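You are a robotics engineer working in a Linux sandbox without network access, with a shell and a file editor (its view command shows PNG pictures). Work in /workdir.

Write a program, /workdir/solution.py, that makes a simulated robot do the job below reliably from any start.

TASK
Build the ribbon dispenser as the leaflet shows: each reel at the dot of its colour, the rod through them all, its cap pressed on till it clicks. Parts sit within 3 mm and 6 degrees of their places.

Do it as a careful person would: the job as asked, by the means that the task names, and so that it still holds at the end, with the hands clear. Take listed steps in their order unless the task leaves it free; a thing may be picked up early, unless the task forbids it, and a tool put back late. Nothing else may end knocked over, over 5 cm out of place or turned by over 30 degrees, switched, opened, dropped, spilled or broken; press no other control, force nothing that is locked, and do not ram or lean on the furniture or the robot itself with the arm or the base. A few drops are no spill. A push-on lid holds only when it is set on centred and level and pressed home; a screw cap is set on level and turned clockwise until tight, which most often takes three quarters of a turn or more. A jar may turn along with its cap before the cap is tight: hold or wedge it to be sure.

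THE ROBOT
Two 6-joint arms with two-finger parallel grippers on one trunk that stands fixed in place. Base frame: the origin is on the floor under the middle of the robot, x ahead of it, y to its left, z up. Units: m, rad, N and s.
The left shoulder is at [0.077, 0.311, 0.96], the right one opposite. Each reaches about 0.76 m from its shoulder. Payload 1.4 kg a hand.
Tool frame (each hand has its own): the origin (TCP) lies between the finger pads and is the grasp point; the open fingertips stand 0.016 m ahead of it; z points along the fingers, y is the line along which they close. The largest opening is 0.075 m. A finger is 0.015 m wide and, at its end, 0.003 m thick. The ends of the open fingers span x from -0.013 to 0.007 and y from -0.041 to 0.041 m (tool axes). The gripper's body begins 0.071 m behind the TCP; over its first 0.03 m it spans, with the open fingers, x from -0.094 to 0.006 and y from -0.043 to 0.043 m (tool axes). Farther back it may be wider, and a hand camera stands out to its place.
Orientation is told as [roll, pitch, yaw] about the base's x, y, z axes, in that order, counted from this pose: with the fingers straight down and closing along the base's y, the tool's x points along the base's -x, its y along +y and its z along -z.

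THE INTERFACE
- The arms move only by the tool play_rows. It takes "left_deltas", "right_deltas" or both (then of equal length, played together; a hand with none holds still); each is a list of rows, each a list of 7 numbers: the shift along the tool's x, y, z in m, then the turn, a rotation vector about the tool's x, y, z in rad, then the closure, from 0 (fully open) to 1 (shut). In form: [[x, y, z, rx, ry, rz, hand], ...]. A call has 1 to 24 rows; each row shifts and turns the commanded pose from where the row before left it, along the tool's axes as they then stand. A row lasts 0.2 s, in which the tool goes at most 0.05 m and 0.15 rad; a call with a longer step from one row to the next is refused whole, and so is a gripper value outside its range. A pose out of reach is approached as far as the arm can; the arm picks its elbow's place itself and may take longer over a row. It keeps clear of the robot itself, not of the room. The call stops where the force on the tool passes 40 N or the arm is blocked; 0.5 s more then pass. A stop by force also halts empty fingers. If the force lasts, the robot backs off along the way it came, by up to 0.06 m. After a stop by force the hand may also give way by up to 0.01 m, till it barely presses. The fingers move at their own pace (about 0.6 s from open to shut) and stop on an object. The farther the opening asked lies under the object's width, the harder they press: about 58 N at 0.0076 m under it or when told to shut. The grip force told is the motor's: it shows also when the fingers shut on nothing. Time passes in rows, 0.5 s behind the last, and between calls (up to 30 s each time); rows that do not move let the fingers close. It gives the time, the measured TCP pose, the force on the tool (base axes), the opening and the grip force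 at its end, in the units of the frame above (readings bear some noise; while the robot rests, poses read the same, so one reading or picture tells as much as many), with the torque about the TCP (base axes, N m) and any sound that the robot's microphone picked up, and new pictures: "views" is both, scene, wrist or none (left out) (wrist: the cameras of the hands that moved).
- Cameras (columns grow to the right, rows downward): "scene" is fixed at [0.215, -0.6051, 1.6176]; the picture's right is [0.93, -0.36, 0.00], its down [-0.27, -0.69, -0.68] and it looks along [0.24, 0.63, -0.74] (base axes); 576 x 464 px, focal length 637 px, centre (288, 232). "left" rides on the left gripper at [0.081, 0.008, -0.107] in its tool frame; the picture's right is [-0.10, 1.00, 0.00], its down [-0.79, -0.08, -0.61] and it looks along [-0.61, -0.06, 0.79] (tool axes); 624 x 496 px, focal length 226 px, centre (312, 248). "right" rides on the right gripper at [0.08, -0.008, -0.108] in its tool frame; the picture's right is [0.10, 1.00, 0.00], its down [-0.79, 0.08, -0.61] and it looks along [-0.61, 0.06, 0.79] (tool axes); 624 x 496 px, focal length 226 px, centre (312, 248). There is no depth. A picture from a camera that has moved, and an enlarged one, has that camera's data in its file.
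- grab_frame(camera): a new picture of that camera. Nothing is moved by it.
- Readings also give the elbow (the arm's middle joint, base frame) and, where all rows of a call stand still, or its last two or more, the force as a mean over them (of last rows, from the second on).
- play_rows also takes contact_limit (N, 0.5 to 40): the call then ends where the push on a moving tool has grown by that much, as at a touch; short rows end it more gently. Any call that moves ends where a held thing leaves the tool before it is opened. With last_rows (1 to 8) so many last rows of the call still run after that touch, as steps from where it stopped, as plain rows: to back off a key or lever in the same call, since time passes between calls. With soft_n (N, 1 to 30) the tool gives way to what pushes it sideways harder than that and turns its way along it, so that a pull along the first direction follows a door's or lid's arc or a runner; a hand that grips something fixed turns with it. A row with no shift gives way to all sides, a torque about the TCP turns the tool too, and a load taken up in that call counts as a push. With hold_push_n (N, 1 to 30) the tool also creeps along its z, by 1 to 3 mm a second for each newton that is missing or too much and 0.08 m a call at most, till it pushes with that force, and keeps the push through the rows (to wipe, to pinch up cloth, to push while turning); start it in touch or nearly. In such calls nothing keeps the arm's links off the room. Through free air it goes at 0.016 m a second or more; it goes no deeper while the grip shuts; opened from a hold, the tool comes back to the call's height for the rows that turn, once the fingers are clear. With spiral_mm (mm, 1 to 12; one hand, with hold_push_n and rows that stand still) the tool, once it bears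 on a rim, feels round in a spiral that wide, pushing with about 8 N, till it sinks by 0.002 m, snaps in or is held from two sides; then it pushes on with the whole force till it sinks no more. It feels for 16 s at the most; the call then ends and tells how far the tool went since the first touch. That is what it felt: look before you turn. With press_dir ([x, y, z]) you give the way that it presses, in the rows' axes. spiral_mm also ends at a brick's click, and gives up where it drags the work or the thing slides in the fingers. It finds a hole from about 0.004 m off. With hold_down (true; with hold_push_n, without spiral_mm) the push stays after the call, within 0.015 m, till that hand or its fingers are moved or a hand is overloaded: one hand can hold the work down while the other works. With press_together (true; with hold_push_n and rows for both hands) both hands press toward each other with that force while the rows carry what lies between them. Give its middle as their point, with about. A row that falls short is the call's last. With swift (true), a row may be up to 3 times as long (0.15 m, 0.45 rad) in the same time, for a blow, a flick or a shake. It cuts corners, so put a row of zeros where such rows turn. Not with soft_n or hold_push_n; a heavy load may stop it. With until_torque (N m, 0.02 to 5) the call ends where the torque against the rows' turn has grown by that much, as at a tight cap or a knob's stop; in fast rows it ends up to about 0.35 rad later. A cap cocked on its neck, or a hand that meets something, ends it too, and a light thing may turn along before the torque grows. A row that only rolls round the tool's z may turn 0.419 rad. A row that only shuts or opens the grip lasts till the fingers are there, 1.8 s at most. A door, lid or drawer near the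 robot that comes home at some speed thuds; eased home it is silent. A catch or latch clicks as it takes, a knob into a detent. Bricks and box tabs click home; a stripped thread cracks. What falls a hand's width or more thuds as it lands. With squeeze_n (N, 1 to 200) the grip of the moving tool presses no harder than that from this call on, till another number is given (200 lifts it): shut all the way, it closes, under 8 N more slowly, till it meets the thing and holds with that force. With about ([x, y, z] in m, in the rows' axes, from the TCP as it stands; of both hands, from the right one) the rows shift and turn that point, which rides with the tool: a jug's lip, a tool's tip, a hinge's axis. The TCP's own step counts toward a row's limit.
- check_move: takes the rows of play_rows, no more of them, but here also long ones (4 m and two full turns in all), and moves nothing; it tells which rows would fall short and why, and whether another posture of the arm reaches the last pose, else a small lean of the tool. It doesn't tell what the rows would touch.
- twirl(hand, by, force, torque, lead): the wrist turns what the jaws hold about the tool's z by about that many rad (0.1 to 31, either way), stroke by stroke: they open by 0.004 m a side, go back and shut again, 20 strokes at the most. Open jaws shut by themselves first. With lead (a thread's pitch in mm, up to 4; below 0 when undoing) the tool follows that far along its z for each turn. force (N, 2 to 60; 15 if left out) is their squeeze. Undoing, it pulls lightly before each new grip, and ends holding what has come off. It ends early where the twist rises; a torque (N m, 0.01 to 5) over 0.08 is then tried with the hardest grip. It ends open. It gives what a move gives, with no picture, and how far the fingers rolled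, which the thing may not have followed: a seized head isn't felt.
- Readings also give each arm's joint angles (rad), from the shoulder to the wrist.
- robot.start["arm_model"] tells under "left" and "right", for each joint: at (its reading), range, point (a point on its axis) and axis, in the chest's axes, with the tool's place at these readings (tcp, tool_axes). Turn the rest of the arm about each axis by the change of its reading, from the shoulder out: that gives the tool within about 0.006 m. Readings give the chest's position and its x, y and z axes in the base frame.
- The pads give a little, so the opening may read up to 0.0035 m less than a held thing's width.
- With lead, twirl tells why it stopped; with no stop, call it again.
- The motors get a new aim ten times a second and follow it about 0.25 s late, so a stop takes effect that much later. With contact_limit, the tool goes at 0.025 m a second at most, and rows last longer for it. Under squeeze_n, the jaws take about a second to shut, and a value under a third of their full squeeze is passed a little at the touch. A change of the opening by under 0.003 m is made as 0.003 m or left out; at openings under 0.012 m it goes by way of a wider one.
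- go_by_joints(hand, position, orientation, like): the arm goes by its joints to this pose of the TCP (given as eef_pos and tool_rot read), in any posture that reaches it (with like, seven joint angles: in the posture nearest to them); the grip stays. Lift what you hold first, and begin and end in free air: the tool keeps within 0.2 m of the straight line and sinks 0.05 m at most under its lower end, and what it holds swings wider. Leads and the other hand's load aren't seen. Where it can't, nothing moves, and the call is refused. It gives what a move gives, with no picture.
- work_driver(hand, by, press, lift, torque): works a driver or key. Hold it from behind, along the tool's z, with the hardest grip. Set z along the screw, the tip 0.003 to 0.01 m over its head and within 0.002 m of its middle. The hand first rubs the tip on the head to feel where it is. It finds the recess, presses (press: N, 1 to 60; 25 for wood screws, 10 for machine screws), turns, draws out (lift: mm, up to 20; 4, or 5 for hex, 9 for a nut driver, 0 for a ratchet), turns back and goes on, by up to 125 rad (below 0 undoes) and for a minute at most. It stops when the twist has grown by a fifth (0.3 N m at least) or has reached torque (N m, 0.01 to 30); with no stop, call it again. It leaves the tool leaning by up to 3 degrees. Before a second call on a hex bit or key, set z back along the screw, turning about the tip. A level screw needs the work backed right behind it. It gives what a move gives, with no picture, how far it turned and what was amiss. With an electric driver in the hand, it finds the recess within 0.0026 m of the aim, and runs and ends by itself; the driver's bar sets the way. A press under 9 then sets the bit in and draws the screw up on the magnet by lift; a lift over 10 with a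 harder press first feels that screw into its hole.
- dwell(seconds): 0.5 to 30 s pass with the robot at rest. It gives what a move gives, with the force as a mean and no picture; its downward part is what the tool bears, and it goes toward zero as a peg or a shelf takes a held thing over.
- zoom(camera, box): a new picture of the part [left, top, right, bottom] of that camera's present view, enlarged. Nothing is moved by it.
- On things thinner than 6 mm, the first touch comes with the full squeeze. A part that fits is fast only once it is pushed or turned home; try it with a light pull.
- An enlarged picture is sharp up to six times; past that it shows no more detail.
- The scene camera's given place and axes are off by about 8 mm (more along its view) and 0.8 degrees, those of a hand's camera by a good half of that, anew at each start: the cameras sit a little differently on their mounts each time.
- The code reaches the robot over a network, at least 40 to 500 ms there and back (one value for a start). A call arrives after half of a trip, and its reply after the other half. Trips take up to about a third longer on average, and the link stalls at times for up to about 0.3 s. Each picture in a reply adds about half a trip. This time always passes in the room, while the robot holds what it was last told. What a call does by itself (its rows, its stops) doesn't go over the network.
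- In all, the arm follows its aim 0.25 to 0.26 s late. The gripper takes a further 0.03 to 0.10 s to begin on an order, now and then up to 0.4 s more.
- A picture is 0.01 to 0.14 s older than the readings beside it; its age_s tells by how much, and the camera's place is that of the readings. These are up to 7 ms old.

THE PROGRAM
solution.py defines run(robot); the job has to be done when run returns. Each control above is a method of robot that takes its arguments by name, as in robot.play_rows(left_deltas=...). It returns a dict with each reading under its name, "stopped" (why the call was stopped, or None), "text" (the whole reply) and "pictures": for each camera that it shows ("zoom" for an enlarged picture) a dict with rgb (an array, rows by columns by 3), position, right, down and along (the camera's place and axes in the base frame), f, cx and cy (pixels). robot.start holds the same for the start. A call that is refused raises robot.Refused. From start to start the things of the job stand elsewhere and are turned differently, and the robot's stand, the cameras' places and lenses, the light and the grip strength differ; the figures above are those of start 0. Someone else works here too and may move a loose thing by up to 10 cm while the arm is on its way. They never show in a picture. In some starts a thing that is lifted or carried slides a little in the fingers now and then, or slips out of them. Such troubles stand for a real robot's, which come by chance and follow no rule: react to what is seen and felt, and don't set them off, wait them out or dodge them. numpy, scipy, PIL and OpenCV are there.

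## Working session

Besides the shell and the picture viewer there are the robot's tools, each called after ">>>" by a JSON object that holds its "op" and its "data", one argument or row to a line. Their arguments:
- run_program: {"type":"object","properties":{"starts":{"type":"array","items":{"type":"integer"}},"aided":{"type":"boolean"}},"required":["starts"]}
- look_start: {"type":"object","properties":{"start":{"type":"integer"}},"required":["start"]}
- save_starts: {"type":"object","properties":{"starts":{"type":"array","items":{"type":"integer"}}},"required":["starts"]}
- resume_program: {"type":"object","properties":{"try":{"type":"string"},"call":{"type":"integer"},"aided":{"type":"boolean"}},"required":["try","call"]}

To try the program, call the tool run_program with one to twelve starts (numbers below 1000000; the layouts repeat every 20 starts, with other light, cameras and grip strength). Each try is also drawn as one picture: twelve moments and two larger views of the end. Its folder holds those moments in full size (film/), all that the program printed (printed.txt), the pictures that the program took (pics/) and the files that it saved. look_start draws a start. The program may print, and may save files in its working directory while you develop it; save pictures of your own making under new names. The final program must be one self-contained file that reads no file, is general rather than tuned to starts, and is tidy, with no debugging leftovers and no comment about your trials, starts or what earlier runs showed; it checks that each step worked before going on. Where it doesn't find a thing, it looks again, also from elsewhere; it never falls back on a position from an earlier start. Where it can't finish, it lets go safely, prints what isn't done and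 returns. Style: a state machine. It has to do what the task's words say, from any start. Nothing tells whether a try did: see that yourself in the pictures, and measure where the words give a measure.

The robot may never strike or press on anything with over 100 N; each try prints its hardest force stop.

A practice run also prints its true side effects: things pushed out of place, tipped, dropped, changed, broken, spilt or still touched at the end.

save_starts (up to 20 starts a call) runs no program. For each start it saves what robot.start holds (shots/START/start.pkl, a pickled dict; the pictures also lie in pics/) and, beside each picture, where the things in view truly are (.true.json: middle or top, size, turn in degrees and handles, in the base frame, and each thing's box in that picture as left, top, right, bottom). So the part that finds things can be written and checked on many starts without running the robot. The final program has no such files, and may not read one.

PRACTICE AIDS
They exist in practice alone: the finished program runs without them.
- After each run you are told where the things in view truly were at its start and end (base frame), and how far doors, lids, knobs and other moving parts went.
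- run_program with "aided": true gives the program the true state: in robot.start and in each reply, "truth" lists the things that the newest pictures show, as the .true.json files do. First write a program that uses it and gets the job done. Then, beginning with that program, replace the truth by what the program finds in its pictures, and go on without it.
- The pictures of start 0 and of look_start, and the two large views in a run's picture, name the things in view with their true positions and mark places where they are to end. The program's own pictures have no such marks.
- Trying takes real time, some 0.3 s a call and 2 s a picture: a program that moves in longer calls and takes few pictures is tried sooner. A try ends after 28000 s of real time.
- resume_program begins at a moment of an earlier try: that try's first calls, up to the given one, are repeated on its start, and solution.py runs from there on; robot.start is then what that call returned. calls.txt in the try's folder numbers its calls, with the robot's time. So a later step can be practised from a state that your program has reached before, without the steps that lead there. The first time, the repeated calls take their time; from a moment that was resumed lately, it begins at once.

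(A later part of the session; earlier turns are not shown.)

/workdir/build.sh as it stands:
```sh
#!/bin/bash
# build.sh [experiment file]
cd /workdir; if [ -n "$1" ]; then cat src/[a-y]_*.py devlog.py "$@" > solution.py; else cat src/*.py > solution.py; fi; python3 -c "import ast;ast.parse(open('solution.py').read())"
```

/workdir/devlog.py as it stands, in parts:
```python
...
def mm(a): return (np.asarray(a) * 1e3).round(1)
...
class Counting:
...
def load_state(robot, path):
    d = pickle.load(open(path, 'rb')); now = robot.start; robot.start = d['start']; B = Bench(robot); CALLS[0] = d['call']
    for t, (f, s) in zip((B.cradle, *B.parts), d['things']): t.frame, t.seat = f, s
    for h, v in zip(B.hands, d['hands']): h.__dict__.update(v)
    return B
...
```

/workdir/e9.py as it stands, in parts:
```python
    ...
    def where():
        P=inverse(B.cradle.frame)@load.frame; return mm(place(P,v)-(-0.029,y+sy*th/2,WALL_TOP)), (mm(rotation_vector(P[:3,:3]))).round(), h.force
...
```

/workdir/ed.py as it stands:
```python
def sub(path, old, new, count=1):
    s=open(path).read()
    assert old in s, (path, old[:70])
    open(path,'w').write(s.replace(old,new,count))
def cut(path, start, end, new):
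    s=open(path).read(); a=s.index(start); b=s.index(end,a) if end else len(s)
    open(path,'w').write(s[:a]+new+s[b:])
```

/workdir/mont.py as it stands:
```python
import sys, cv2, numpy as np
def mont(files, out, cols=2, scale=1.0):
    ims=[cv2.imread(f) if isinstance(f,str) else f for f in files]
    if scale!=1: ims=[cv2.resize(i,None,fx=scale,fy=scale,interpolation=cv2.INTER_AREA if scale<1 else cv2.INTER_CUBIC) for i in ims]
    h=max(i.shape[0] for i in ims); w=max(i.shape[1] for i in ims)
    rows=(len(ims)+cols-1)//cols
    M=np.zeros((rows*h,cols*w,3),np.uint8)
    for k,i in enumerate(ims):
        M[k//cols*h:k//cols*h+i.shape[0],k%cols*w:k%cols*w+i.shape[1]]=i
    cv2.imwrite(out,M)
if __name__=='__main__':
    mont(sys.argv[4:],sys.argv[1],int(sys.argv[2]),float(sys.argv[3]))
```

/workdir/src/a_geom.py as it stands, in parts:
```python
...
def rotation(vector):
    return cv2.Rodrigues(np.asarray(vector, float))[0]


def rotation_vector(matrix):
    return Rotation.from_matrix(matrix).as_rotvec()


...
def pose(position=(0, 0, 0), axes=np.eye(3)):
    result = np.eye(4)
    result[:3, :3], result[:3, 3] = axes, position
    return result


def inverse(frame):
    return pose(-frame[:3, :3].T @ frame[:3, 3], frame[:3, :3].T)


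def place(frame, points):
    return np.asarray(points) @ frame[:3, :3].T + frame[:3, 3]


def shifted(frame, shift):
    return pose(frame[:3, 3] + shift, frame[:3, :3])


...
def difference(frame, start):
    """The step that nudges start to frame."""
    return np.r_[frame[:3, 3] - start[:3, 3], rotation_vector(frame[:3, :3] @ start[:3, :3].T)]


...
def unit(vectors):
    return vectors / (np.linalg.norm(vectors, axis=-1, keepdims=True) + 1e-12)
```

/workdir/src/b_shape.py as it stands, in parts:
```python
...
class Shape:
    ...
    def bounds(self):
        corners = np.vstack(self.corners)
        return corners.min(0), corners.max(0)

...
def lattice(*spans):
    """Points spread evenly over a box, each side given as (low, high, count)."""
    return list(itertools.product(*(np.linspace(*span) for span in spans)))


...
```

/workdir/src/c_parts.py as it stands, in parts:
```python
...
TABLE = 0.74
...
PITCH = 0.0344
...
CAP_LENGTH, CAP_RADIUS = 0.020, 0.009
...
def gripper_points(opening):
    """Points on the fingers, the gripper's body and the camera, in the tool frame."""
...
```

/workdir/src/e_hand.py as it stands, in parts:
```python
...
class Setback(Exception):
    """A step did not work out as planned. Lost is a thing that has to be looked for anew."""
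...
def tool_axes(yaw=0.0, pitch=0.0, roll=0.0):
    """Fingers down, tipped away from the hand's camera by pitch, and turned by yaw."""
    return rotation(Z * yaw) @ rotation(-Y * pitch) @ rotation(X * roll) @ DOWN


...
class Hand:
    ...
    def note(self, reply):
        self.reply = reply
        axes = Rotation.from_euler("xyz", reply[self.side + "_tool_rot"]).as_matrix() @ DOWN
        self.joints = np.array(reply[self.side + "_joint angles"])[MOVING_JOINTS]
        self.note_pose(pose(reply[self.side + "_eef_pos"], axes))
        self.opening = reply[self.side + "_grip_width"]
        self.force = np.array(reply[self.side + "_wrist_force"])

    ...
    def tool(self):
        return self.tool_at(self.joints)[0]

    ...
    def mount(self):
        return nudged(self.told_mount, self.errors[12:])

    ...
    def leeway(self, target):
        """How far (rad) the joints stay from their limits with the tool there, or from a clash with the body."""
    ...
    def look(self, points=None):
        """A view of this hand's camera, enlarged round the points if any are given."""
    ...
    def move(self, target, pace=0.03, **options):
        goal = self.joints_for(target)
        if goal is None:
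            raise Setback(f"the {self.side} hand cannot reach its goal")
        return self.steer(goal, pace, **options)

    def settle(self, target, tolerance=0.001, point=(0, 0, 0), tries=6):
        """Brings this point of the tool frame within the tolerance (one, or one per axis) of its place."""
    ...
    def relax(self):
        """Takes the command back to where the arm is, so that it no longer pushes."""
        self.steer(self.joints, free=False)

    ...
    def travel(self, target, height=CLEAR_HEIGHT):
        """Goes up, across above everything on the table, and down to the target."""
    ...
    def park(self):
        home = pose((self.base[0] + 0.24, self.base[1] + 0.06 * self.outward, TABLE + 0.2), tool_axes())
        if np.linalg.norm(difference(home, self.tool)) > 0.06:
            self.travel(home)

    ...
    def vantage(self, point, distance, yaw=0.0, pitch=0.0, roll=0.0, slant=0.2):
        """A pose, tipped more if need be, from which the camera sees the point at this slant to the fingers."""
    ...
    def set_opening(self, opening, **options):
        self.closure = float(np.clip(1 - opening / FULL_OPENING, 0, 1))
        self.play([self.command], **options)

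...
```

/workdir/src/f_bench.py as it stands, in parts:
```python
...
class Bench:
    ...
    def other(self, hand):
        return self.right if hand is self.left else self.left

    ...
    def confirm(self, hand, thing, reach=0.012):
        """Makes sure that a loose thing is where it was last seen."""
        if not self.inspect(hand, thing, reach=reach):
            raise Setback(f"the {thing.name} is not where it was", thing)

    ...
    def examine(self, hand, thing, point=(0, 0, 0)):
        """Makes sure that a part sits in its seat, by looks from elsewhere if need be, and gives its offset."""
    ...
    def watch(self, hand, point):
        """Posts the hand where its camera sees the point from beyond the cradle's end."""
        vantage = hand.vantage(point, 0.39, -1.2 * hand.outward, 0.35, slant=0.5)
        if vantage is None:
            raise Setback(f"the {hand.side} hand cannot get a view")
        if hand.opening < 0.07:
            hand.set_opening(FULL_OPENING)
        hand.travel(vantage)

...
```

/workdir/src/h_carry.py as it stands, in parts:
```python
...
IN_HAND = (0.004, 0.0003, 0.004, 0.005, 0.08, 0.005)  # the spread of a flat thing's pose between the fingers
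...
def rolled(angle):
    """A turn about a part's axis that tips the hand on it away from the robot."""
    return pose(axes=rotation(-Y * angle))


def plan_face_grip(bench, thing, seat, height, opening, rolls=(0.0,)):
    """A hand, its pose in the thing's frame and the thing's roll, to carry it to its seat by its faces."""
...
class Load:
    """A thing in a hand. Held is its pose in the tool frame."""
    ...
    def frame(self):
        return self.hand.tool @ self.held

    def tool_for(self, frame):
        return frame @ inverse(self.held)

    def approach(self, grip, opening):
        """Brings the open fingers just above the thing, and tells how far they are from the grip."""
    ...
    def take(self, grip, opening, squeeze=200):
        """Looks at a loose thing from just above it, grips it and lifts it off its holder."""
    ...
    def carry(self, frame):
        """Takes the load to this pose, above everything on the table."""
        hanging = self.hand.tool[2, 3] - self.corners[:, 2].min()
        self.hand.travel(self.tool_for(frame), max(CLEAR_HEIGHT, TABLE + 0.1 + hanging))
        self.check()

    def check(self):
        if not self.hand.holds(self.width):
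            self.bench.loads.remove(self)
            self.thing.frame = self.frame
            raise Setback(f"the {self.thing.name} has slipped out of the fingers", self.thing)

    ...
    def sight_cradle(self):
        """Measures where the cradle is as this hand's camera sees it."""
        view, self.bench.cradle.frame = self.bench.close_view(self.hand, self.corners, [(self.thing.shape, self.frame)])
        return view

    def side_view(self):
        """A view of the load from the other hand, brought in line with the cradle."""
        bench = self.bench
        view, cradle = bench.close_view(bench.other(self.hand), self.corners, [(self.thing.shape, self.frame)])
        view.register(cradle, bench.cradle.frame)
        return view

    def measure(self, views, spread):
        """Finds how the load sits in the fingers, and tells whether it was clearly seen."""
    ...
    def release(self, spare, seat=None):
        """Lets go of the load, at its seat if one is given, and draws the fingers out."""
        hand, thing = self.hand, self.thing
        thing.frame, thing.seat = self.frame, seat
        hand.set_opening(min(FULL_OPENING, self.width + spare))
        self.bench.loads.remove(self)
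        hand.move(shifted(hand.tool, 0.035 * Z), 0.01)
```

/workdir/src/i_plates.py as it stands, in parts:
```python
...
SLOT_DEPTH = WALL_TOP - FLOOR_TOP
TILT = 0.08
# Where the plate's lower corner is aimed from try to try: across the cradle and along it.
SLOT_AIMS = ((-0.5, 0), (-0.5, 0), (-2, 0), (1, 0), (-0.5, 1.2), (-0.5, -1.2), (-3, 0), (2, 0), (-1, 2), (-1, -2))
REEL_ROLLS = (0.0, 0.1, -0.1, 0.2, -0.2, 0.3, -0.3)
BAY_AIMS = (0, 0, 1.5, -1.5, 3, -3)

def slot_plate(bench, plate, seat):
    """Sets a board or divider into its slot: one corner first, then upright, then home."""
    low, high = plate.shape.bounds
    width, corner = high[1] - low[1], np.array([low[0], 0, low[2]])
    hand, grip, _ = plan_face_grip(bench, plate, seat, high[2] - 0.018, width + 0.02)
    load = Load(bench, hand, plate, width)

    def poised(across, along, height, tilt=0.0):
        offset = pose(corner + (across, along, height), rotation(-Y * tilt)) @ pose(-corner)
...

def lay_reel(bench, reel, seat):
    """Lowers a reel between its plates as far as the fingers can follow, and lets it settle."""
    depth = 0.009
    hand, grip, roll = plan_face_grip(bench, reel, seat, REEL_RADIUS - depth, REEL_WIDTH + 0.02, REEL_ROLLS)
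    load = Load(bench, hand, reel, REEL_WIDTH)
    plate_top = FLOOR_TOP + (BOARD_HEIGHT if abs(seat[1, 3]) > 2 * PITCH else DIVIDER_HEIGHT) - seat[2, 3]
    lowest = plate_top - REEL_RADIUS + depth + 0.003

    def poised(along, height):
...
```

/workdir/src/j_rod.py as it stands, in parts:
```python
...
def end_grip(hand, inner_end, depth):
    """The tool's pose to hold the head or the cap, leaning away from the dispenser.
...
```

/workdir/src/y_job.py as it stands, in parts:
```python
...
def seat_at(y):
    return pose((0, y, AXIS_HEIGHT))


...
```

```bash
cd /workdir && python3 - <<'EOF'
from ed import *
cut('src/i_plates.py','TILT = 0.08','REEL_ROLLS','''TILT = 0.14
# Where the plate's lower corner is aimed from try to try: across the cradle and along it.
SLOT_AIMS = ((2, 0), (2, 0), (4, -1), (4, 1), (1, -2), (1, 2), (6, 0), (0, 0))
''')
cut('src/i_plates.py','def slot_plate','def lay_reel','''def push_into_slot(load, seat, across, along):
    """Feels for the slot with one corner, leans that on the wall, sets the plate upright and pushes it home."""
    hand, cradle, low = load.hand, load.bench.cradle, load.thing.shape.bounds[0]
    corner = low * (1, 0, 1)

    def poised(across, along, depth, tilt):
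        offset = pose(corner + (across, along, SLOT_DEPTH - depth), rotation(-Y * tilt)) @ pose(-corner)
        return load.tool_for(cradle.frame @ seat @ offset)

    def sink(*where):
        """How deep the corner and the middle of the lower edge get."""
        hand.move(poised(*where), 0.004, free=False)
        load.check()
        note("   sink", mm(where[:3]), mm(place(inverse(cradle.frame @ seat) @ load.frame, corner) - corner), mm(rotation_vector((inverse(cradle.frame @ seat) @ load.frame)[:3, :3])).round(), hand.force)
        return SLOT_DEPTH + low[2] - place(inverse(cradle.frame @ seat) @ load.frame, [corner, corner * Z])[:, 2]

    hand.move(poised(across, along, -0.004, TILT), 0.008)
    hand.settle(poised(across, along, -0.004, TILT), (0.0015, 0.0008, 0.003), place(load.held, corner))
    note("   hover", mm(place(inverse(cradle.frame @ seat) @ load.frame, corner) - corner))
    if any(sink(across, along + aside, 0.007, TILT)[0] > 0.0035 for aside in (0.0, -0.003, 0.003, -0.005, 0.005)):
        sink(-0.005, 0, 0.007, TILT)
        if sink(-0.005, 0, 0.012, 0.0)[1] > 0.004 and sink(0, 0, SLOT_DEPTH + 0.009, 0.0)[1] > SLOT_DEPTH - 0.003:
            return True
    sink(0, 0, -0.012, TILT)
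    return False


def slot_plate(bench, plate, seat):
    """Takes a board or divider to its slot, where the other hand's camera measures how it is held."""
    low, high = plate.shape.bounds
    width = high[1] - low[1]
    hand, grip, _ = plan_face_grip(bench, plate, seat, high[2] - 0.018, width + 0.02)
    load = Load(bench, hand, plate, width)
    load.take(grip, width + 0.02)
    bench.watch(bench.other(hand), place(bench.cradle.frame @ seat, 0.015 * Z))
    load.carry(bench.cradle.frame @ seat @ pose((SLOT_DEPTH + 0.022) * Z) @ rolled(TILT))
    for aim in np.array(SLOT_AIMS) / 1000:
        own = load.sight_cradle()
        load.measure([load.side_view(), own], IN_HAND)
        if push_into_slot(load, seat, *aim):
            hand.relax()
            load.release(0.01, seat)
            return bench.examine(hand, plate)
    raise Setback(f"the {plate.name} does not go into its slot")


''')
EOF
grep STATE runs/033_start20/notes.txt runs/033_start31/notes.txt
cat > e22.py <<'EOF'
def run(robot):
    robot=Counting(robot); B=load_state(robot,'/workdir/runs/033_start20/state_fit_dividers.pkl')
    plate=min(B.dividers,key=lambda t:t.frame[:2,3]@(1,-.3)); seat=seat_at(2*PITCH)
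    low, high = plate.shape.bounds; width = high[1] - low[1]
    hand, grip, _ = plan_face_grip(B, plate, seat, high[2] - 0.018, width + 0.02)
    load = Load(B, hand, plate, width); load.take(grip, width + 0.02)
    for k in (2,0):
        seat=seat_at(k*PITCH)
        B.watch(B.other(hand), place(B.cradle.frame @ seat, 0.015 * Z))
        load.carry(B.cradle.frame @ seat @ pose((SLOT_DEPTH + 0.022) * Z) @ rolled(TILT))
        for aim in np.array(((2,0),(2,0),(2,2),(2,-2),(5,0),(-1,0),(4,-3),(4,3)))/1000:
            own = load.sight_cradle(); load.measure([load.side_view(), own], IN_HAND)
            ok=push_into_slot(load,seat,*aim); print(k,mm(aim),ok); note('RESULT',k,mm(aim),ok)
            if ok:
                hand.relax(); hand.move(load.tool_for(B.cradle.frame @ seat @ pose(0.035*Z)),0.005,free=False)
            hand.move(load.tool_for(B.cradle.frame @ seat @ pose((SLOT_DEPTH + 0.022) * Z) @ rolled(TILT)),0.01)
EOF
./build.sh e22.py
```

```text
runs/033_start20/notes.txt:[50] STATE find_parts
runs/033_start20/notes.txt:[72] STATE turn_cradle
runs/033_start20/notes.txt:[166] STATE fit_boards
runs/033_start20/notes.txt:[247] STATE fit_dividers
runs/033_start20/notes.txt:[460] STATE setback
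runs/033_start31/notes.txt:[50] STATE find_parts
runs/033_start31/notes.txt:[68] STATE turn_cradle
runs/033_start31/notes.txt:[155] STATE fit_boards
runs/033_start31/notes.txt:[216] STATE fit_dividers
runs/033_start31/notes.txt:[355] STATE fit_reels
runs/033_start31/notes.txt:[509] STATE fit_rod
runs/033_start31/notes.txt:[567] STATE fit_cap
runs/033_start31/notes.txt:[615] STATE centre_rod
runs/033_start31/notes.txt:[642] STATE finish
```

>>> {"op": "resume_program", "data": {
  "try": "033_start20",
  "call": 247
}}

```text
start 20: the program crashed; ended at 460 s after 21 calls; force stops 0; side effects: ribbon dispenser wall0 is still touched; picture: runs/034_start20/film.png
truly, at the start (base frame, m): dispenser cradle middle [0.587, 0.017, 0.755], turned 78.0 degrees; end board middle [0.64, 0.24, 0.773], turned -90.0 degrees; end board middle [0.64, -0.14, 0.773], turned -90.0 degrees; divider middle [0.455, -0.14, 0.767], turned -90.0 degrees; divider middle [0.455, -0.195, 0.767], turned -90.0 degrees; divider middle [0.455, -0.25, 0.767], turned -90.0 degrees; divider middle [0.55, -0.17, 0.767], turned -90.0 degrees; divider middle [0.55, -0.225, 0.767], turned -90.0 degrees; red satin reel middle [0.55, 0.302, 0.765], turned -180.0 degrees; orange satin reel middle [0.455, 0.24, 0.765], turned -180.0 degrees; yellow satin reel middle [0.55, 0.364, 0.765], turned -180.0 degrees; green satin reel middle [0.455, 0.364, 0.765], turned -180.0 degrees; blue satin reel middle [0.55, 0.24, 0.765], turned -180.0 degrees; purple satin reel middle [0.455, 0.302, 0.765], turned -180.0 degrees; reel rod middle [0.455, 0.055, 0.756], turned -90.0 degrees; rod cap middle [0.64, -0.23, 0.749], turned 90.0 degrees
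truly, at the end (base frame, m): dispenser cradle middle [0.539, 0.011, 0.755], turned -89.0 degrees; end board middle [0.538, 0.115, 0.787], turned -90.0 degrees; end board middle [0.54, -0.093, 0.787], turned -89.0 degrees; divider middle [0.454, -0.14, 0.772], turned -91.0 degrees; divider middle [0.455, -0.195, 0.767], turned -90.0 degrees; divider middle [0.455, -0.25, 0.767], turned -90.0 degrees; divider middle [0.55, -0.17, 0.767], turned -90.0 degrees; divider middle [0.55, -0.225, 0.767], turned -90.0 degrees; red satin reel middle [0.55, 0.302, 0.765], turned -180.0 degrees; orange satin reel middle [0.455, 0.24, 0.765], turned -180.0 degrees; yellow satin reel middle [0.55, 0.364, 0.765], turned -180.0 degrees; green satin reel middle [0.455, 0.364, 0.765], turned -180.0 degrees; blue satin reel middle [0.55, 0.24, 0.765], turned -180.0 degrees; purple satin reel middle [0.455, 0.302, 0.765], turned -180.0 degrees; reel rod middle [0.455, 0.055, 0.756], turned -90.0 degrees; rod cap middle [0.64, -0.23, 0.749], turned 90.0 degrees
Traceback (most recent call last):
  File "solution.py", line 1880, in run
    B.watch(B.other(hand), place(B.cradle.frame @ seat, 0.015 * Z))
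    ~~~~~~~^^^^^^^^^^^^^^^^^^^^^^^^^^^^^^^^^^^^^^^^^^^^^^^^^^^^^^^^
  File "solution.py", line 1095, in watch
    hand.travel(vantage)
    ~~~~~~~~~~~^^^^^^^^^
  File "solution.py", line 904, in travel
    raise Setback(f"the {self.side} hand was stopped on its way")
<run_path>.Setback: the right hand was stopped on its way
```

```bash
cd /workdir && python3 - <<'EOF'
from ed import *
sub('src/i_plates.py','''    bench.watch(bench.other(hand), place(bench.cradle.frame @ seat, 0.015 * Z))
    load.carry(bench.cradle.frame @ seat @ pose((SLOT_DEPTH + 0.022) * Z) @ rolled(TILT))
''','''    above = bench.cradle.frame @ seat @ pose((SLOT_DEPTH + 0.022) * Z) @ rolled(TILT)
    if hand.outward * (hand.tool[1, 3] - above[1, 3]) < 0:
        load.carry(shifted(above, 0.04 * Z))
    bench.watch(bench.other(hand), place(bench.cradle.frame @ seat, 0.015 * Z))
    load.carry(above)
''')
sub('e22.py','plate=min(','plate=max(')
EOF
./build.sh e22.py
```

```text
(no output)
```

>>> {"op": "resume_program", "data": {
  "try": "033_start20",
  "call": 247
}}

```text
start 20: the program crashed; ended at 611 s after 119 calls; force stops 0; side effects: ribbon dispenser wall4 is still touched; picture: runs/035_start20/film.png
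truly, at the start (base frame, m): dispenser cradle middle [0.587, 0.017, 0.755], turned 78.0 degrees; end board middle [0.64, 0.24, 0.773], turned -90.0 degrees; end board middle [0.64, -0.14, 0.773], turned -90.0 degrees; divider middle [0.455, -0.14, 0.767], turned -90.0 degrees; divider middle [0.455, -0.195, 0.767], turned -90.0 degrees; divider middle [0.455, -0.25, 0.767], turned -90.0 degrees; divider middle [0.55, -0.17, 0.767], turned -90.0 degrees; divider middle [0.55, -0.225, 0.767], turned -90.0 degrees; red satin reel middle [0.55, 0.302, 0.765], turned -180.0 degrees; orange satin reel middle [0.455, 0.24, 0.765], turned -180.0 degrees; yellow satin reel middle [0.55, 0.364, 0.765], turned -180.0 degrees; green satin reel middle [0.455, 0.364, 0.765], turned -180.0 degrees; blue satin reel middle [0.55, 0.24, 0.765], turned -180.0 degrees; purple satin reel middle [0.455, 0.302, 0.765], turned -180.0 degrees; reel rod middle [0.455, 0.055, 0.756], turned -90.0 degrees; rod cap middle [0.64, -0.23, 0.749], turned 90.0 degrees
truly, at the end (base frame, m): dispenser cradle middle [0.537, 0.011, 0.755], turned -88.0 degrees; end board middle [0.534, 0.115, 0.787], turned -88.0 degrees; end board middle [0.539, -0.093, 0.787], turned -88.0 degrees; divider middle [0.455, -0.14, 0.767], turned -90.0 degrees; divider middle [0.455, -0.195, 0.767], turned -90.0 degrees; divider middle [0.455, -0.25, 0.767], turned -90.0 degrees; divider middle [0.55, -0.17, 0.767], turned -90.0 degrees; divider middle [0.533, 0.085, 0.824], turned -88.0 degrees; red satin reel middle [0.55, 0.302, 0.765], turned -180.0 degrees; yellow satin reel middle [0.55, 0.364, 0.765], turned -180.0 degrees; green satin reel middle [0.455, 0.364, 0.765], turned -180.0 degrees; blue satin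 reel middle [0.55, 0.24, 0.765], turned -180.0 degrees; reel rod middle [0.455, 0.055, 0.756], turned -90.0 degrees; rod cap middle [0.64, -0.23, 0.749], turned 90.0 degrees; leaflet middle [0.885, 0.14, 0.873], turned -90.0 degrees
2 [2. 0.] False
2 [2. 0.] True
2 [2. 2.] False
2 [ 2. -2.] True
2 [5. 0.] False
2 [-1.  0.] True
2 [ 4. -3.] True
2 [4. 3.] False
Traceback (most recent call last):
  File "solution.py", line 1883, in run
    B.watch(B.other(hand), place(B.cradle.frame @ seat, 0.015 * Z))
    ~~~~~~~^^^^^^^^^^^^^^^^^^^^^^^^^^^^^^^^^^^^^^^^^^^^^^^^^^^^^^^^
  File "solution.py", line 1095, in watch
    hand.travel(vantage)
    ~~~~~~~~~~~^^^^^^^^^
  File "solution.py", line 904, in travel
    raise Setback(f"the {self.side} hand was stopped on its way")
<run_path>.Setback: the left hand was stopped on its way
```

```bash
cd /workdir && grep -E "sink|hover|RESULT|REPLY" runs/035_start20/notes.txt | sed 's/  */ /g' | cut -c1-140 | head -64; grep REPLY runs/035_start20/notes.txt | cut -c1-200
```

```text
[261] REPLY play_rows right hand out of reach, approached as far as the arm can: row 12 (row 12: the arm would meet the other arm; short by 
[271] hover [ 1.6 -0.2 18.6]
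[272] sink [2. 0. 7.] [ 2.7 0.5 16.6] [ 3. -142. -0.] [0.2 0.7 1.4]
[273] sink [ 2. -3. 7.] [ 2.6 -2.5 10.7] [ 2. -144. -1.] [0.9 2. 2.2]
[274] sink [-5. 0. 7.] [-0.2 -0.5 13.4] [ 5. -153. -9.] [ 4.4 4.3 -1.6]
[276] sink [-5. 0. 12.] [-1.9 3.8 15.6] [ 14. -16. 1.] [-3.4 -3.2 1.8]
[277] sink [ 0. 0. -12.] [-0.2 -1.6 29.7] [ -3. -134. -2.] [ 2.8 3.2 -0.8]
[277] RESULT 2 [2. 0.] False
[283] hover [ 1.6 -0.1 21.6]
[284] sink [2. 0. 7.] [ 1.7 0.4 10. ] [ 4. -138. -4.] [0.7 0. 0.7]
[285] sink [-5. 0. 7.] [-0.3 1.8 9.2] [ 17. -154. -9.] [ 6.3 5.8 -2.1]
[286] sink [-5. 0. 12.] [-1.3 1.1 7.5] [ 10. -14. -5.] [-5.1 -6.4 0.6]
[288] sink [ 0. 0. 25.] [ 1.2 -0.2 -0.5] [-2. -7. 3.] [-5.8 -5.6 3.7]
[288] RESULT 2 [2. 0.] True
[298] hover [ 1.8 1.6 19.5]
[299] sink [2. 2. 7.] [ 3.6 3.5 13.8] [ 4. -146. -1.] [-0.4 -0.2 1.9]
[300] sink [ 2. -1. 7.] [ 6.7 2.3 15. ] [ 15. -160. -2.] [2.8 5.4 0.2]
[301] sink [2. 5. 7.] [ 3.8 5. 14.1] [ 5. -145. -0.] [-3.3 -3.4 1.3]
[302] sink [ 2. -3. 7.] [ 5.1 2.8 14.7] [ 20. -158. 2.] [-0.2 0.4 -0.6]
[303] sink [2. 7. 7.] [ 3.8 7.3 14.2] [ 4. -153. -9.] [-2.4 -4.9 0.9]
[304] sink [ 0. 0. -12.] [-1.7 -0.4 25.3] [ -5. -136. 4.] [ 5.2 5.3 -1.6]
[304] RESULT 2 [2. 2.] False
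[309] hover [ 1.1 -1.5 20.2]
[310] sink [ 2. -2. 7.] [ 2.1 -0.8 10. ] [ 4. -143. 2.] [0.6 1.4 1.5]
[311] sink [-5. 0. 7.] [-0.6 2.2 9.2] [ 17. -152. -9.] [ 0.4 -0.5 -0.6]
[312] sink [-5. 0. 12.] [-0.4 0.4 7.7] [ 11. -18. -9.] [-3.1 -4.9 0.3]
[313] sink [ 0. 0. 25.] [ 1. -0.2 -1.3] [ 4. -4. 2.] [-6.4 -5.1 3.4]
[313] RESULT 2 [ 2. -2.] True
[323] hover [ 5.4 0.3 20.3]
[324] sink [5. 0. 7.] [ 6.9 1.5 12.8] [ 10. -150. -1.] [1. 0.1 1.9]
[325] sink [ 5. -3. 7.] [ 9.4 -0.5 12.5] [ 14. -160. -1.] [ 0.3 -0.4 -0.4]
[326] sink [5. 3. 7.] [ 7.2 2.5 12.2] [ 10. -152. -9.] [-1.5 -3.9 -0.5]
[327] sink [-5. 0. 7.] [ 1.1 2.9 14.7] [ 18. -164. -10.] [3.4 2.8 0.6]
[328] sink [-5. 0. 12.] [-1. 4.8 13.9] [ 19. -21. -3.] [-6.5 -7.4 2.4]
[329] sink [ 0. 0. -12.] [-0.7 1. 26.9] [ 4. -140. 5.] [ 3.3 4. -0.7]
[329] RESULT 2 [5. 0.] False
[337] hover [-0.6 -0.4 21.2]
[338] sink [-1. 0. 7.] [-0.2 1. 8.8] [ -2. -146. 2.] [-0.6 -0.8 1.4]
[339] sink [-5. 0. 7.] [-0.5 2.4 8.8] [ 9. -153. -3.] [ 4.1 5. -1.8]
[340] sink [-5. 0. 12.] [-0.7 0.3 4.4] [ 4. -12. -9.] [-4.5 -4.7 -0.4]
[341] sink [ 0. 0. 25.] [ 0.6 0.1 -0.8] [-3. -5. 2.] [-7.3 -6.5 4.1]
[341] RESULT 2 [-1. 0.] True
[348] hover [ 4.6 -2.6 20.4]
[349] sink [ 4. -3. 7.] [ 6.9 -2.3 12.3] [ 10. -148. -9.] [-3.4 -2.5 2.1]
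[350] sink [-5. 0. 7.] [ 0.3 -0. 10.3] [ 10. -154. -15.] [ 4.2 3.2 -1.2]
[351] sink [-5. 0. 12.] [ 0.3 -0.8 5.6] [ 1. -20. -6.] [-2.6 -3.5 0.2]
[352] sink [ 0. 0. 25.] [ 1.4 -1.9 -1.2] [-10. -1. -3.] [1. 2.8 3.4]
[352] RESULT 2 [ 4. -3.] True
[360] hover [ 4.5 2.8 20.5]
[361] sink [4. 3. 7.] [ 7.2 5. 12. ] [ 6. -154. -1.] [-0.1 0.3 1.1]
[362] sink [-5. 0. 7.] [ 0.1 4.7 15. ] [ 24. -165. -9.] [ 3.5 4.2 -0.1]
[363] sink [-5. 0. 12.] [ 1. 5.4 13.8] [ 14. -31. -5.] [-4.1 -2.8 2.5]
[364] sink [ 0. 0. -12.] [-0.2 0.7 27.4] [ -2. -141. 7.] [ 2.8 4.7 -0.9]
[364] RESULT 2 [4. 3.] False
[366] REPLY play_rows left hand out of reach, approached as far as the arm can: row 2 (row 2: the arm would meet the other arm; short by 0.0
[261] REPLY play_rows right hand out of reach, approached as far as the arm can: row 12 (row 12: the arm would meet the other arm; short by 0.017 m and 0.017 rad) []
[366] REPLY play_rows left hand out of reach, approached as far as the arm can: row 2 (row 2: the arm would meet the other arm; short by 0.01 m and 0.0 rad) []
```

```bash
cd /workdir && python3 - <<'EOF'
from ed import *
cut('src/i_plates.py','def push_into_slot','def slot_plate','''def push_into_slot(load, seat, across, along):
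    """Feels for the slot with one corner, leans that on the wall, sets the plate upright and pushes it home."""
    hand, slot = load.hand, load.bench.cradle.frame @ seat
    corner = load.thing.shape.bounds[0] * (1, 0, 1)

    def poised(across, along, depth, tilt):
        return load.tool_for(slot @ pose(corner + (across, along, SLOT_DEPTH - depth)) @ rolled(tilt) @ pose(-corner))

    def sink(*where):
        hand.move(poised(*where), 0.004, free=False)
        load.check()
        note("   sink", mm(where[:3]), mm(place(inverse(slot) @ load.frame, corner) - corner), mm(rotation_vector((inverse(slot) @ load.frame)[:3, :3])).round(), hand.force)

    def depth(point):
        return SLOT_DEPTH + corner[2] - place(inverse(slot) @ load.frame, point)[2]

    hand.move(poised(across, along, -0.004, TILT), 0.008)
    hand.settle(poised(across, along, -0.004, TILT), (0.0015, 0.0008, 0.003), place(load.held, corner))
    note("   hover", mm(place(inverse(slot) @ load.frame, corner) - corner))
    for aside in (0.0, 0.003, -0.003):
        sink(across, along + aside * hand.outward, 0.008, TILT)
        if depth(corner) > 0.004:
            along = place(inverse(slot) @ load.frame, corner)[1]
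            sink(-0.004, along, 0.009, TILT)
            sink(-0.004, along, 0.014, 0.0)
            if depth(corner * Z) > 0.004:
                sink(0, along, SLOT_DEPTH + 0.009, 0.0)
            break
    if depth(corner * Z) > SLOT_DEPTH - 0.003:
        return True
    sink(0, 0, -0.012, TILT)
    return False


''')
sub('src/i_plates.py','''# Where the plate's lower corner is aimed from try to try: across the cradle and along it.
SLOT_AIMS = ((2, 0), (2, 0), (4, -1), (4, 1), (1, -2), (1, 2), (6, 0), (0, 0))''','''# Where the plate's lower corner is aimed from try to try: across the cradle, and along it toward the hand.
SLOT_AIMS = ((1, 0), (1, 1), (3, 2), (0, 0), (1, -1.5), (3, 1), (0, 2.5), (4, 0), (2, 3), (2, -3))''')
sub('src/i_plates.py','for aim in np.array(SLOT_AIMS) / 1000:','for aim in np.array(SLOT_AIMS) * (1, hand.outward) / 1000:')
sub('src/f_bench.py','hand.vantage(point, 0.39,','hand.vantage(point, 0.42,')
sub('e22.py','for k in (2,0):','for k in (2,):')
sub('e22.py','((2,0),(2,0),(2,2),(2,-2),(5,0),(-1,0),(4,-3),(4,3))','np.array(SLOT_AIMS)*(1,-1)')
EOF
./build.sh e22.py
```

```text
(no output)
```

>>> {"op": "resume_program", "data": {
  "try": "033_start20",
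  "call": 247
}}

```text
start 20: the program ran to its end; ended at 630 s after 134 calls; force stops 0; side effects: ribbon dispenser wall4 is still touched; picture: runs/036_start20/film.png
truly, at the start (base frame, m): dispenser cradle middle [0.587, 0.017, 0.755], turned 78.0 degrees; end board middle [0.64, 0.24, 0.773], turned -90.0 degrees; end board middle [0.64, -0.14, 0.773], turned -90.0 degrees; divider middle [0.455, -0.14, 0.767], turned -90.0 degrees; divider middle [0.455, -0.195, 0.767], turned -90.0 degrees; divider middle [0.455, -0.25, 0.767], turned -90.0 degrees; divider middle [0.55, -0.17, 0.767], turned -90.0 degrees; divider middle [0.55, -0.225, 0.767], turned -90.0 degrees; red satin reel middle [0.55, 0.302, 0.765], turned -180.0 degrees; orange satin reel middle [0.455, 0.24, 0.765], turned -180.0 degrees; yellow satin reel middle [0.55, 0.364, 0.765], turned -180.0 degrees; green satin reel middle [0.455, 0.364, 0.765], turned -180.0 degrees; blue satin reel middle [0.55, 0.24, 0.765], turned -180.0 degrees; purple satin reel middle [0.455, 0.302, 0.765], turned -180.0 degrees; reel rod middle [0.455, 0.055, 0.756], turned -90.0 degrees; rod cap middle [0.64, -0.23, 0.749], turned 90.0 degrees
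truly, at the end (base frame, m): dispenser cradle middle [0.538, 0.011, 0.755], turned -89.0 degrees; end board middle [0.536, 0.115, 0.787], turned -89.0 degrees; end board middle [0.539, -0.093, 0.787], turned -89.0 degrees; divider middle [0.455, -0.14, 0.767], turned -90.0 degrees; divider middle [0.455, -0.195, 0.767], turned -90.0 degrees; divider middle [0.455, -0.25, 0.767], turned -90.0 degrees; divider middle [0.55, -0.17, 0.767], turned -90.0 degrees; divider middle [0.534, 0.081, 0.818], turned -89.0 degrees; red satin reel middle [0.55, 0.302, 0.765], turned -180.0 degrees; yellow satin reel middle [0.55, 0.364, 0.765], turned -180.0 degrees; green satin reel middle [0.455, 0.364, 0.765], turned -180.0 degrees; blue satin reel middle [0.55, 0.24, 0.765], turned -180.0 degrees; reel rod middle [0.455, 0.055, 0.756], turned -90.0 degrees; rod cap middle [0.64, -0.23, 0.749], turned 90.0 degrees; leaflet middle [0.885, 0.14, 0.873], turned -90.0 degrees
2 [ 1. -0.] False
2 [ 1. -1.] True
2 [ 3. -2.] True
2 [ 0. -0.] True
2 [1.  1.5] False
2 [ 3. -1.] True
2 [ 0.  -2.5] False
2 [ 4. -0.] True
2 [ 2. -3.] True
2 [2. 3.] False
```

```bash
cd /workdir && python3 mont.py v/a.png 2 1.0 $(ls runs/033_start30/ov*_cap.jpg) $(ls runs/033_start30/ov*setback.jpg | tail -1); for s in 23 25; do awk '/STATE fit_cap/,0' runs/033_start$s/notes.txt | grep -E "inspect|bad|taken|cap at|offset|nudge" | cut -c1-120; done
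```

```text
[578]    offset rod 0.84 73 [ -0.6   1.   -2.  -46.7  -0.6  -0.7]
[582] taken [-1.  -0.8  1.  -0.3 -4.3  1.9] [ 0.1  0.  -1.3  4.  -0.7 -1.6] 0.019
[587] inspect cap 0.89 177 [  2.9  -3.4   2.8   4.2  -0.6 -12. ]
[590] bad grip 0.0217
[596] bad grip 0.0217
[602] taken [-0.9 -0.8  1.6  3.1  2.4  1.8] [ 0.3  0.1  0.6  0.  -1.6  0.9] 0.0175
[608] cap at [  2. -30.   7.] [-0.2  0.5  2.6]
[614] cap at [  2.4 -10.4  -1.8] [-0.4 -5.5  2.6]
[616] cap at [ -1.1 -17.6  -5. ] [ 3.1  0.  -1.6]
[623] cap at [ 2.  -2.4  0.6] [ 2.1 -0.5 -1.8]
[636]    offset cap 0.82 169 [ 1.1 -0.7  2.3 16.2 -4.7 -2.2]
[641]    offset cap 0.67 150 [ 0.5 -0.5  0.6 19.7 -2.3 -7. ]
[644]    offset rod 0.7 89 [  0.8  -0.1  -0.3 -10.2  -0.5  -9.6]
[583]    offset rod 0.73 71 [ -1.2  -1.9  -0.6 -29.2   6.4   6.3]
[587] taken [ 0.2  2.   0.1 -3.2 -2.5 -1.4] [-0.3 -0.1 -0.5 -1.  -0.1  0. ] 0.019
[593] inspect cap 0.92 184 [  0.5  -1.4   2.5   7.8  -0.8 -32.1]
[601] bad grip 0.0217
[604] taken [ 0.3 -0.8 -0.7  2.9 -0.2  0.2] [ 0.5  0.1  0.6 -1.  -2.5  0.4] 0.0179
[610] cap at [ -4.  -29.8   1.2] [ 3.  -0.1  0.3]
[618] cap at [ -0.5 -13.1  -2.9] [-1.3 -6.4  0.3]
[620] cap at [ -0.9 -16.6  -1.2] [-0.6  1.1 -0.6]
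[625] cap at [ 1.2 -3.6  1.8] [-0.5 -1.9  0.1]
[638]    offset cap 0.81 157 [  1.1  -3.2   1.3 -11.3  -4.8   3.1]
[643]    offset cap 0.67 159 [ -0.6  -2.9   0.9 -12.6  -2.   -6.8]
[647]    offset cap 0.79 158 [ 0.7 -2.8 -0.4 28.9 -9.8 10.9]
[650]    offset cap 0.74 112 [ -0.2  -3.3   0.7  10.5  -9.2 -14.8]
[650] nudge 6.9 [-4.  -8.4 -1.7  2.5 -1.2  4.8]
[652]    offset cap 0.73 103 [-0.5 -3.2  1.  18.6 -7.9 -6.5]
[652] nudge 4.9 [-1.  -5.6 -2.9  1.7  2.2  0.3]
[654]    offset cap 0.7 84 [-0.7 -3.2  1.2 17.8 -5.4  0.3]
[654] nudge 2.9 [-1.6 -3.  -2.   2.6  1.7  4.3]
[656]    offset cap 0.75 81 [-0.8 -2.9  1.3 17.7 -8.4  2.6]
[656] nudge 0.9 [-2.1 -2.2 -2.9  0.8  5.2  6.3]
[658]    offset cap 0.53 81 [-0.7 -2.5  1.3 18.  -4.2 -9.6]
[658] nudge -1.1 [-1.9 -1.  -2.4 -2.5  7.   7. ]
[662]    offset rod 0.58 71 [-0.1 -1.1 -0.3 35.5 -2.   4.8]
[664]    offset rod 0.61 71 [ 0.7 -0.7  1.3 16.5 -1.4  7.1]
```

View /workdir/v/a.png

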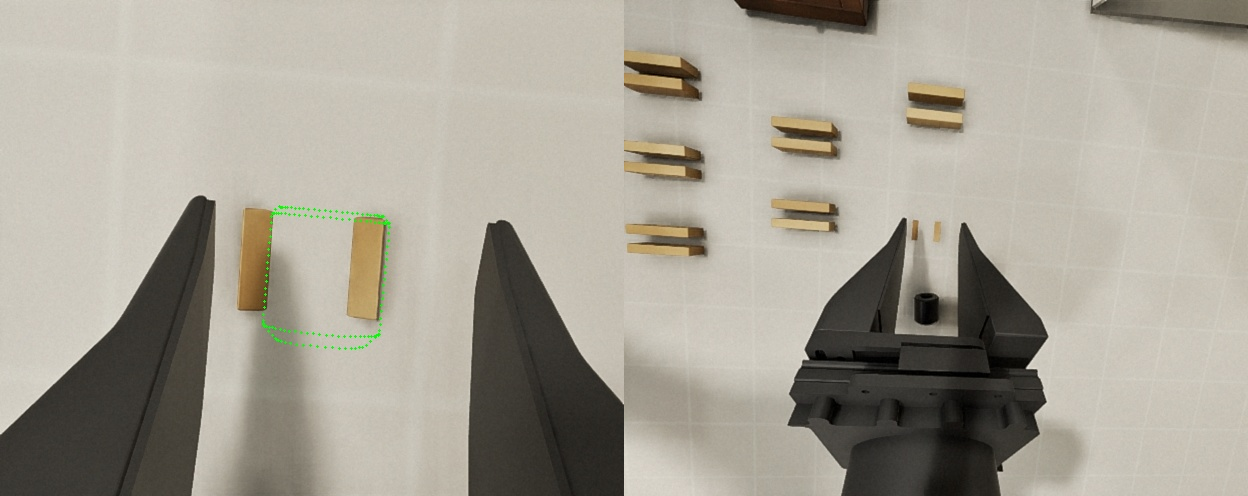

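```bash
cd /workdir && grep STATE runs/033_start17/notes.txt | tail -2; cat > e23.py <<'EOF'
def run(robot):
    robot=Counting(robot); B=load_state(robot,'/workdir/runs/033_start17/state_fit_cap.pkl')
    hand,cap=B.right,B.cap; B.left.park()
    p=cap.frame[:3,3]
    for yaw,pitch,d,sl in ((-1.57,-0.9,0.2,0.3),(-1.57,-0.55,0.16,0.3)):
        ahead = hand.mount[:3, 3] + d * unit(np.array([-sl, 0.0, 1.0])); axes=tool_axes(yaw,pitch)
        T=pose(p-axes@ahead,axes); print(hand.leeway(T),T[:3,3])
        if hand.leeway(T)>0 and place(T,gripper_points(0.075))[:,2].min()>TABLE+0.02:
            hand.travel(T); v=hand.look(p+np.array(lattice(*[(-.015,.015,2)]*3))); cv2.imwrite(f'rail{pitch}.png',v.rgb[...,::-1])
    load = Load(B, hand, cap, 2 * CAP_RADIUS)
    grip = end_grip(hand, CAP_LENGTH / 2, 0.005)
    rise=load.approach(grip,0.034); B.confirm(hand,cap); print('cap',mm(cap.frame[:3,3]))
    def low(): return mm(place(hand.tool,gripper_points(0.034))[:,2].min()-TABLE)
    hand.move(cap.frame@grip,0.008); hand.settle(cap.frame@grip,0.0015); print('at grip',low(),hand.force)
    for dz in (3,6,9,12,15):
        hand.move(shifted(cap.frame@grip,-Z*dz/1000),0.004,free=False); print(dz,low(),hand.force,mm(difference(hand.tool,cap.frame@grip)))
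    z0=place(hand.tool,gripper_points(0.034))[:,2].min()
    for up in (1,2,3,4,5,6,7):
        T=cap.frame@grip; T=shifted(T,Z*(z0+up/1000-place(T,gripper_points(0.034))[:,2].min()))
        hand.move(T,0.004); hand.settle(T,(0.002,0.002,0.0007)); l=low(); hand.grip(0.018,20); print(up,l-mm(z0-TABLE),hand.opening); hand.set_opening(0.034)
EOF
./build.sh e23.py
```

```text
[527] STATE fit_cap
[554] STATE setback
```

>>> {"op": "resume_program", "data": {
  "try": "033_start17",
  "call": 527
}}

```text
start 17: the program ran to its end; ended at 867 s after 43 calls; force stops 0; side effects: none; picture: runs/037_start17/film.png
truly, at the start (base frame, m): dispenser cradle middle [0.467, 0.018, 0.755], turned 62.0 degrees; end board middle [0.49, 0.19, 0.773], turned -90.0 degrees; end board middle [0.49, -0.19, 0.773], turned -90.0 degrees; divider middle [0.305, -0.19, 0.767], turned -90.0 degrees; divider middle [0.305, -0.245, 0.767], turned -90.0 degrees; divider middle [0.305, -0.3, 0.767], turned -90.0 degrees; divider middle [0.4, -0.22, 0.767], turned -90.0 degrees; divider middle [0.4, -0.275, 0.767], turned -90.0 degrees; red satin reel middle [0.4, 0.252, 0.765], turned -180.0 degrees; orange satin reel middle [0.305, 0.19, 0.765], turned -180.0 degrees; yellow satin reel middle [0.4, 0.314, 0.765], turned -180.0 degrees; green satin reel middle [0.305, 0.314, 0.765], turned -180.0 degrees; blue satin reel middle [0.4, 0.19, 0.765], turned -180.0 degrees; purple satin reel middle [0.305, 0.252, 0.765], turned -180.0 degrees; reel rod middle [0.305, 0.005, 0.756], turned -90.0 degrees; rod cap middle [0.49, -0.28, 0.749], turned 90.0 degrees
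truly, at the end (base frame, m): dispenser cradle middle [0.395, -0.005, 0.755], turned -90.0 degrees; end board middle [0.394, 0.099, 0.787], turned -89.0 degrees; end board middle [0.395, -0.11, 0.787], turned -90.0 degrees; divider middle [0.395, -0.074, 0.781], turned -90.0 degrees; divider middle [0.395, -0.04, 0.781], turned -90.0 degrees; divider middle [0.395, -0.005, 0.781], turned -90.0 degrees; divider middle [0.395, 0.029, 0.781], turned -90.0 degrees; divider middle [0.395, 0.063, 0.781], turned -90.0 degrees; red satin reel middle [0.394, 0.079, 0.783], turned -180.0 degrees; orange satin reel middle [0.394, 0.046, 0.782], turned -37.0 degrees; yellow satin reel middle [0.395, 0.011, 0.782], turned -180.0 degrees; green satin reel middle [0.395, -0.023, 0.783], turned -180.0 degrees; blue satin reel middle [0.395, -0.055, 0.783], turned -180.0 degrees; purple satin reel middle [0.395, -0.091, 0.783], turned 0.0 degrees; reel rod middle [0.395, -0.003, 0.782], turned -180.0 degrees; rod cap middle [0.489, -0.28, 0.749], turned 90.0 degrees
-0.06335797637637555 [ 0.5  -0.35  0.78]
0.4100353945389611 [ 0.5  -0.32  0.77]
cap [ 488.4 -277.5  751.1]
at grip 5.4 [-5.2  2.5  1.5]
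3 4.4 [-1.2 -0.1  1.9] [ 1.1  0.1 -1.6 -0.8 -0.5 -0.7]
6 4.2 [0.1 0.3 2.8] [ 1.5  0.1 -1.8 -0.8 -2.2  0.2]
9 3.9 [0.4 0.  3.6] [ 1.5  0.2 -2.1 -0.8 -3.1 -0.3]
12 3.6 [-3.   0.7  4.9] [ 1.4  0.1 -2.4 16.3 -2.2 -6.7]
15 3.7 [-4.  -0.2  6.9] [ 1.7  1.8 -2.3 16.2 -1.3 -2.2]
1 1.5 0.022
2 1.5 0.022
3 2.8 0.022
4 3.5999999999999996 0.0182
5 4.7 0.0182
6 5.3 0.0182
7 6.7 0.0182
```

```bash
cd /workdir; ls runs/033_start25/pics | grep png | tail -14 | tr '\n' ' '; for s in 19 22 31; do echo; awk '/STATE fit_cap/,0' runs/033_start$s/notes.txt | grep -E "cap at|offset|nudge" | cut -c1-60 | tr '\n' ';' | sed 's/  */ /g'; done; cd runs/033_start25/pics; python3 ../../../mont.py ../../../v/a.png 3 0.7 $(ls *.png | tail -11 | sed -n '1p;2p;3p;7p;9p;11p')
```

```text
661_zoom.png 669_zoom.png 671_zoom.png 677_zoom.png 690_zoom.png 695_zoom.png 699_zoom.png 702_zoom.png 704_zoom.png 706_zoom.png 709_zoom.png 711_zoom.png 715_zoom.png 717_zoom.png 
[569] offset rod 0.81 70 [ 0.3 2.3 -1.7 -61. 3.8 ;[605] cap at [ -2.7 -31.6 -0.2] [ 1.5 -1.1 -0.2];[609] cap at [ -0.1 -10.1 -3.7] [-2.5 -3.6 2.1];[611] cap at [ -1.7 -19.8 -2.9] [ 0.7 1. -0.7];[615] cap at [ 0.4 -4.4 1. ] [-0.6 -1.5 -0.3];[629] offset cap 0.83 157 [ 1. -1. 1. -12.5 -7.5 ;[634] offset cap 0.73 163 [-0.7 -0.7 1.6 4.4 -4.7 1.3];[638] offset cap 0.8 158 [ 0.4 -0.8 0.2 31.5 12.5 12.6];[641] offset cap 0.74 117 [ -0.1 -0.9 0.5 17.3 -11.4 ;[641] nudge 4.7 [-1.5 -5.3 -0.7 2.8 -4.3 -0. ];[643] offset cap 0.75 117 [-0.2 -0.9 0.7 20. -6.2 7.6];[643] nudge 3.7 [-0.5 -4.6 -0.7 2.6 -4.8 0.5];[645] offset cap 0.72 109 [-0.2 -0.9 0.6 12.4 -7.5 1.1];[645] nudge 2.7 [-0.3 -3.2 -0.7 2.8 -5. 2.9];[647] offset cap 0.66 103 [-0.3 -0.9 0.8 16. -4.8 5.5];[647] nudge 1.7 [-0. -2.4 -0.6 1.9 -1.7 -0.4];[649] offset cap 0.68 103 [-0.1 -1. 0.5 2.8 -3.9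 -6. ];[649] nudge 0.7 [ 0.4 -1.7 0.3 2.8 -3.1 -1.1];[651] offset cap 0.68 98 [-0.4 -1. 0.8 18.8 -2.4 1. ];[651] nudge -0.3 [ 0. -0.3 0.2 3.4 -1.5 -2. ];[653] offset cap 0.74 98 [-0.7 -1. 1.2 16.9 -1.7 1.8];[653] nudge -1.3 [ 0.1 -0.1 0.2 3.4 -1.2 -1.9];[655] offset cap 0.65 94 [-0.5 -1. 1. 3.6 -1.1 -6.9];[655] nudge -2.3 [-0.1 0.4 0.4 3.3 -3.1 -1.9];[657] offset cap 0.73 92 [-0.6 -0.5 0.8 20. 0.4 2.9];[657] nudge -3.3 [-0.3 0.7 -0.3 2.2 1.9 -2.5];[661] offset rod 0.74 76 [ 0.7 0.3 -0. -11.4 0. ;
[501] offset rod 0.75 71 [ 0.8 -0.7 0.7 -37.2 -1.7 ;[518] cap at [ 1.1 -26.4 1.2] [-0.2 -0.1 1.3];[522] cap at [ 0.5 -7.2 -1.8] [-0.1 -4.4 2.8];[535] offset cap 0.81 157 [ -0.3 -2. 0.7 3.1 -10.2 ;[540] offset cap 0.61 157 [-1.2 -1.8 0.9 51.8 15. 12.6];[544] offset cap 0.75 157 [-0.7 -1.9 0.2 25.9 -9.5 3.1];[547] offset cap 0.69 129 [-1. -2. 0.1 22.7 -2.9 -5.8];[547] nudge 5.8 [ 2.3 -6.3 0.3 2.7 -6.2 0.8];[549] offset cap 0.69 114 [ -1.2 -2. 0.3 18.6 -2.5 ;[549] nudge 3.8 [ 0.8 -4. -0.2 2.2 -4.4 4.3];[551] offset cap 0.64 107 [ -1.1 -1.9 0.1 16.1 -2.4 ;[551] nudge 1.8 [ 1.9 -1.4 0.5 4.1 -6.3 4.3];[553] offset cap 0.69 111 [ -1.4 -1.5 0.1 16.7 -4.4 ;[553] nudge -0.1 [ 2.5 -0.4 1.5 4.1 -6.4 3.4];[555] offset cap 0.59 110 [ -0.8 -0.3 -1.5 33.7 2.9 ;[555] nudge -1.6 [ 1.9 0.7 1.3 3.4 -5.5 3.8];[559] offset rod 0.73 75 [ 0.5 0.3 0.1 1.8 -2. -5.2];
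[573] offset rod 0.84 74 [ -0.9 0.1 -0.5 -36.1 -1.1 ;[600] cap at [ -1.5 -29.4 1.5] [1.4 0. 1.5];[604] cap at [ 1.2 -5.4 -0. ] [-0.7 -4.7 4.9];[615] offset cap 0.95 169 [ 0.7 1.2 1.5 1.4 -0.9 0.4];[620] offset cap 0.75 155 [-0.4 1.5 1.7 46.2 -2.8 18.6];[623] offset rod 0.73 74 [ 1. 1.8 0. -22.1 4.2 -;[627] offset rod 0.66 74 [ 0.3 1. 0.2 -40.8 -5.5 -;[630] offset rod 0.68 59 [ 1.1 1.2 2.1 -43.2 -6.2 -;[630] nudge 5.8 [-0.1 7.4 -0.2 -1.5 -1. 5.1];[632] offset rod 0.76 45 [ 0.7 2. 0. -9.8 -0.8 -;[632] nudge 4.6 [-0.4 3.7 0.2 -0.9 -3.3 1.7];[634] offset rod 0.76 45 [ 0.9 1.8 -0.1 -13.2 -1.3 -;[634] nudge 2.6 [ 1.2 2.8 0.4 -1. -2.8 1.6];[636] offset rod 0.74 39 [ -0.1 2.1 -0.5 6.3 -0.2 -;[636] nudge 0.8 [ 0.5 0.3 1. 0.2 -2.7 -0.5];[638] offset rod 0.69 39 [ -0.4 1.8 -0.6 8.5 0.6 -;[638] nudge -1.2 [ 0.5 -0. 0.9 2. -0.4 0.2];[640] offset rod 0.69 39 [-0.1 -1.2 0.1 5.9 -1. 5.3];[640] nudge -3.0 [-0.3 -3.1 0.6 2.7 4.3 -0.8];
```

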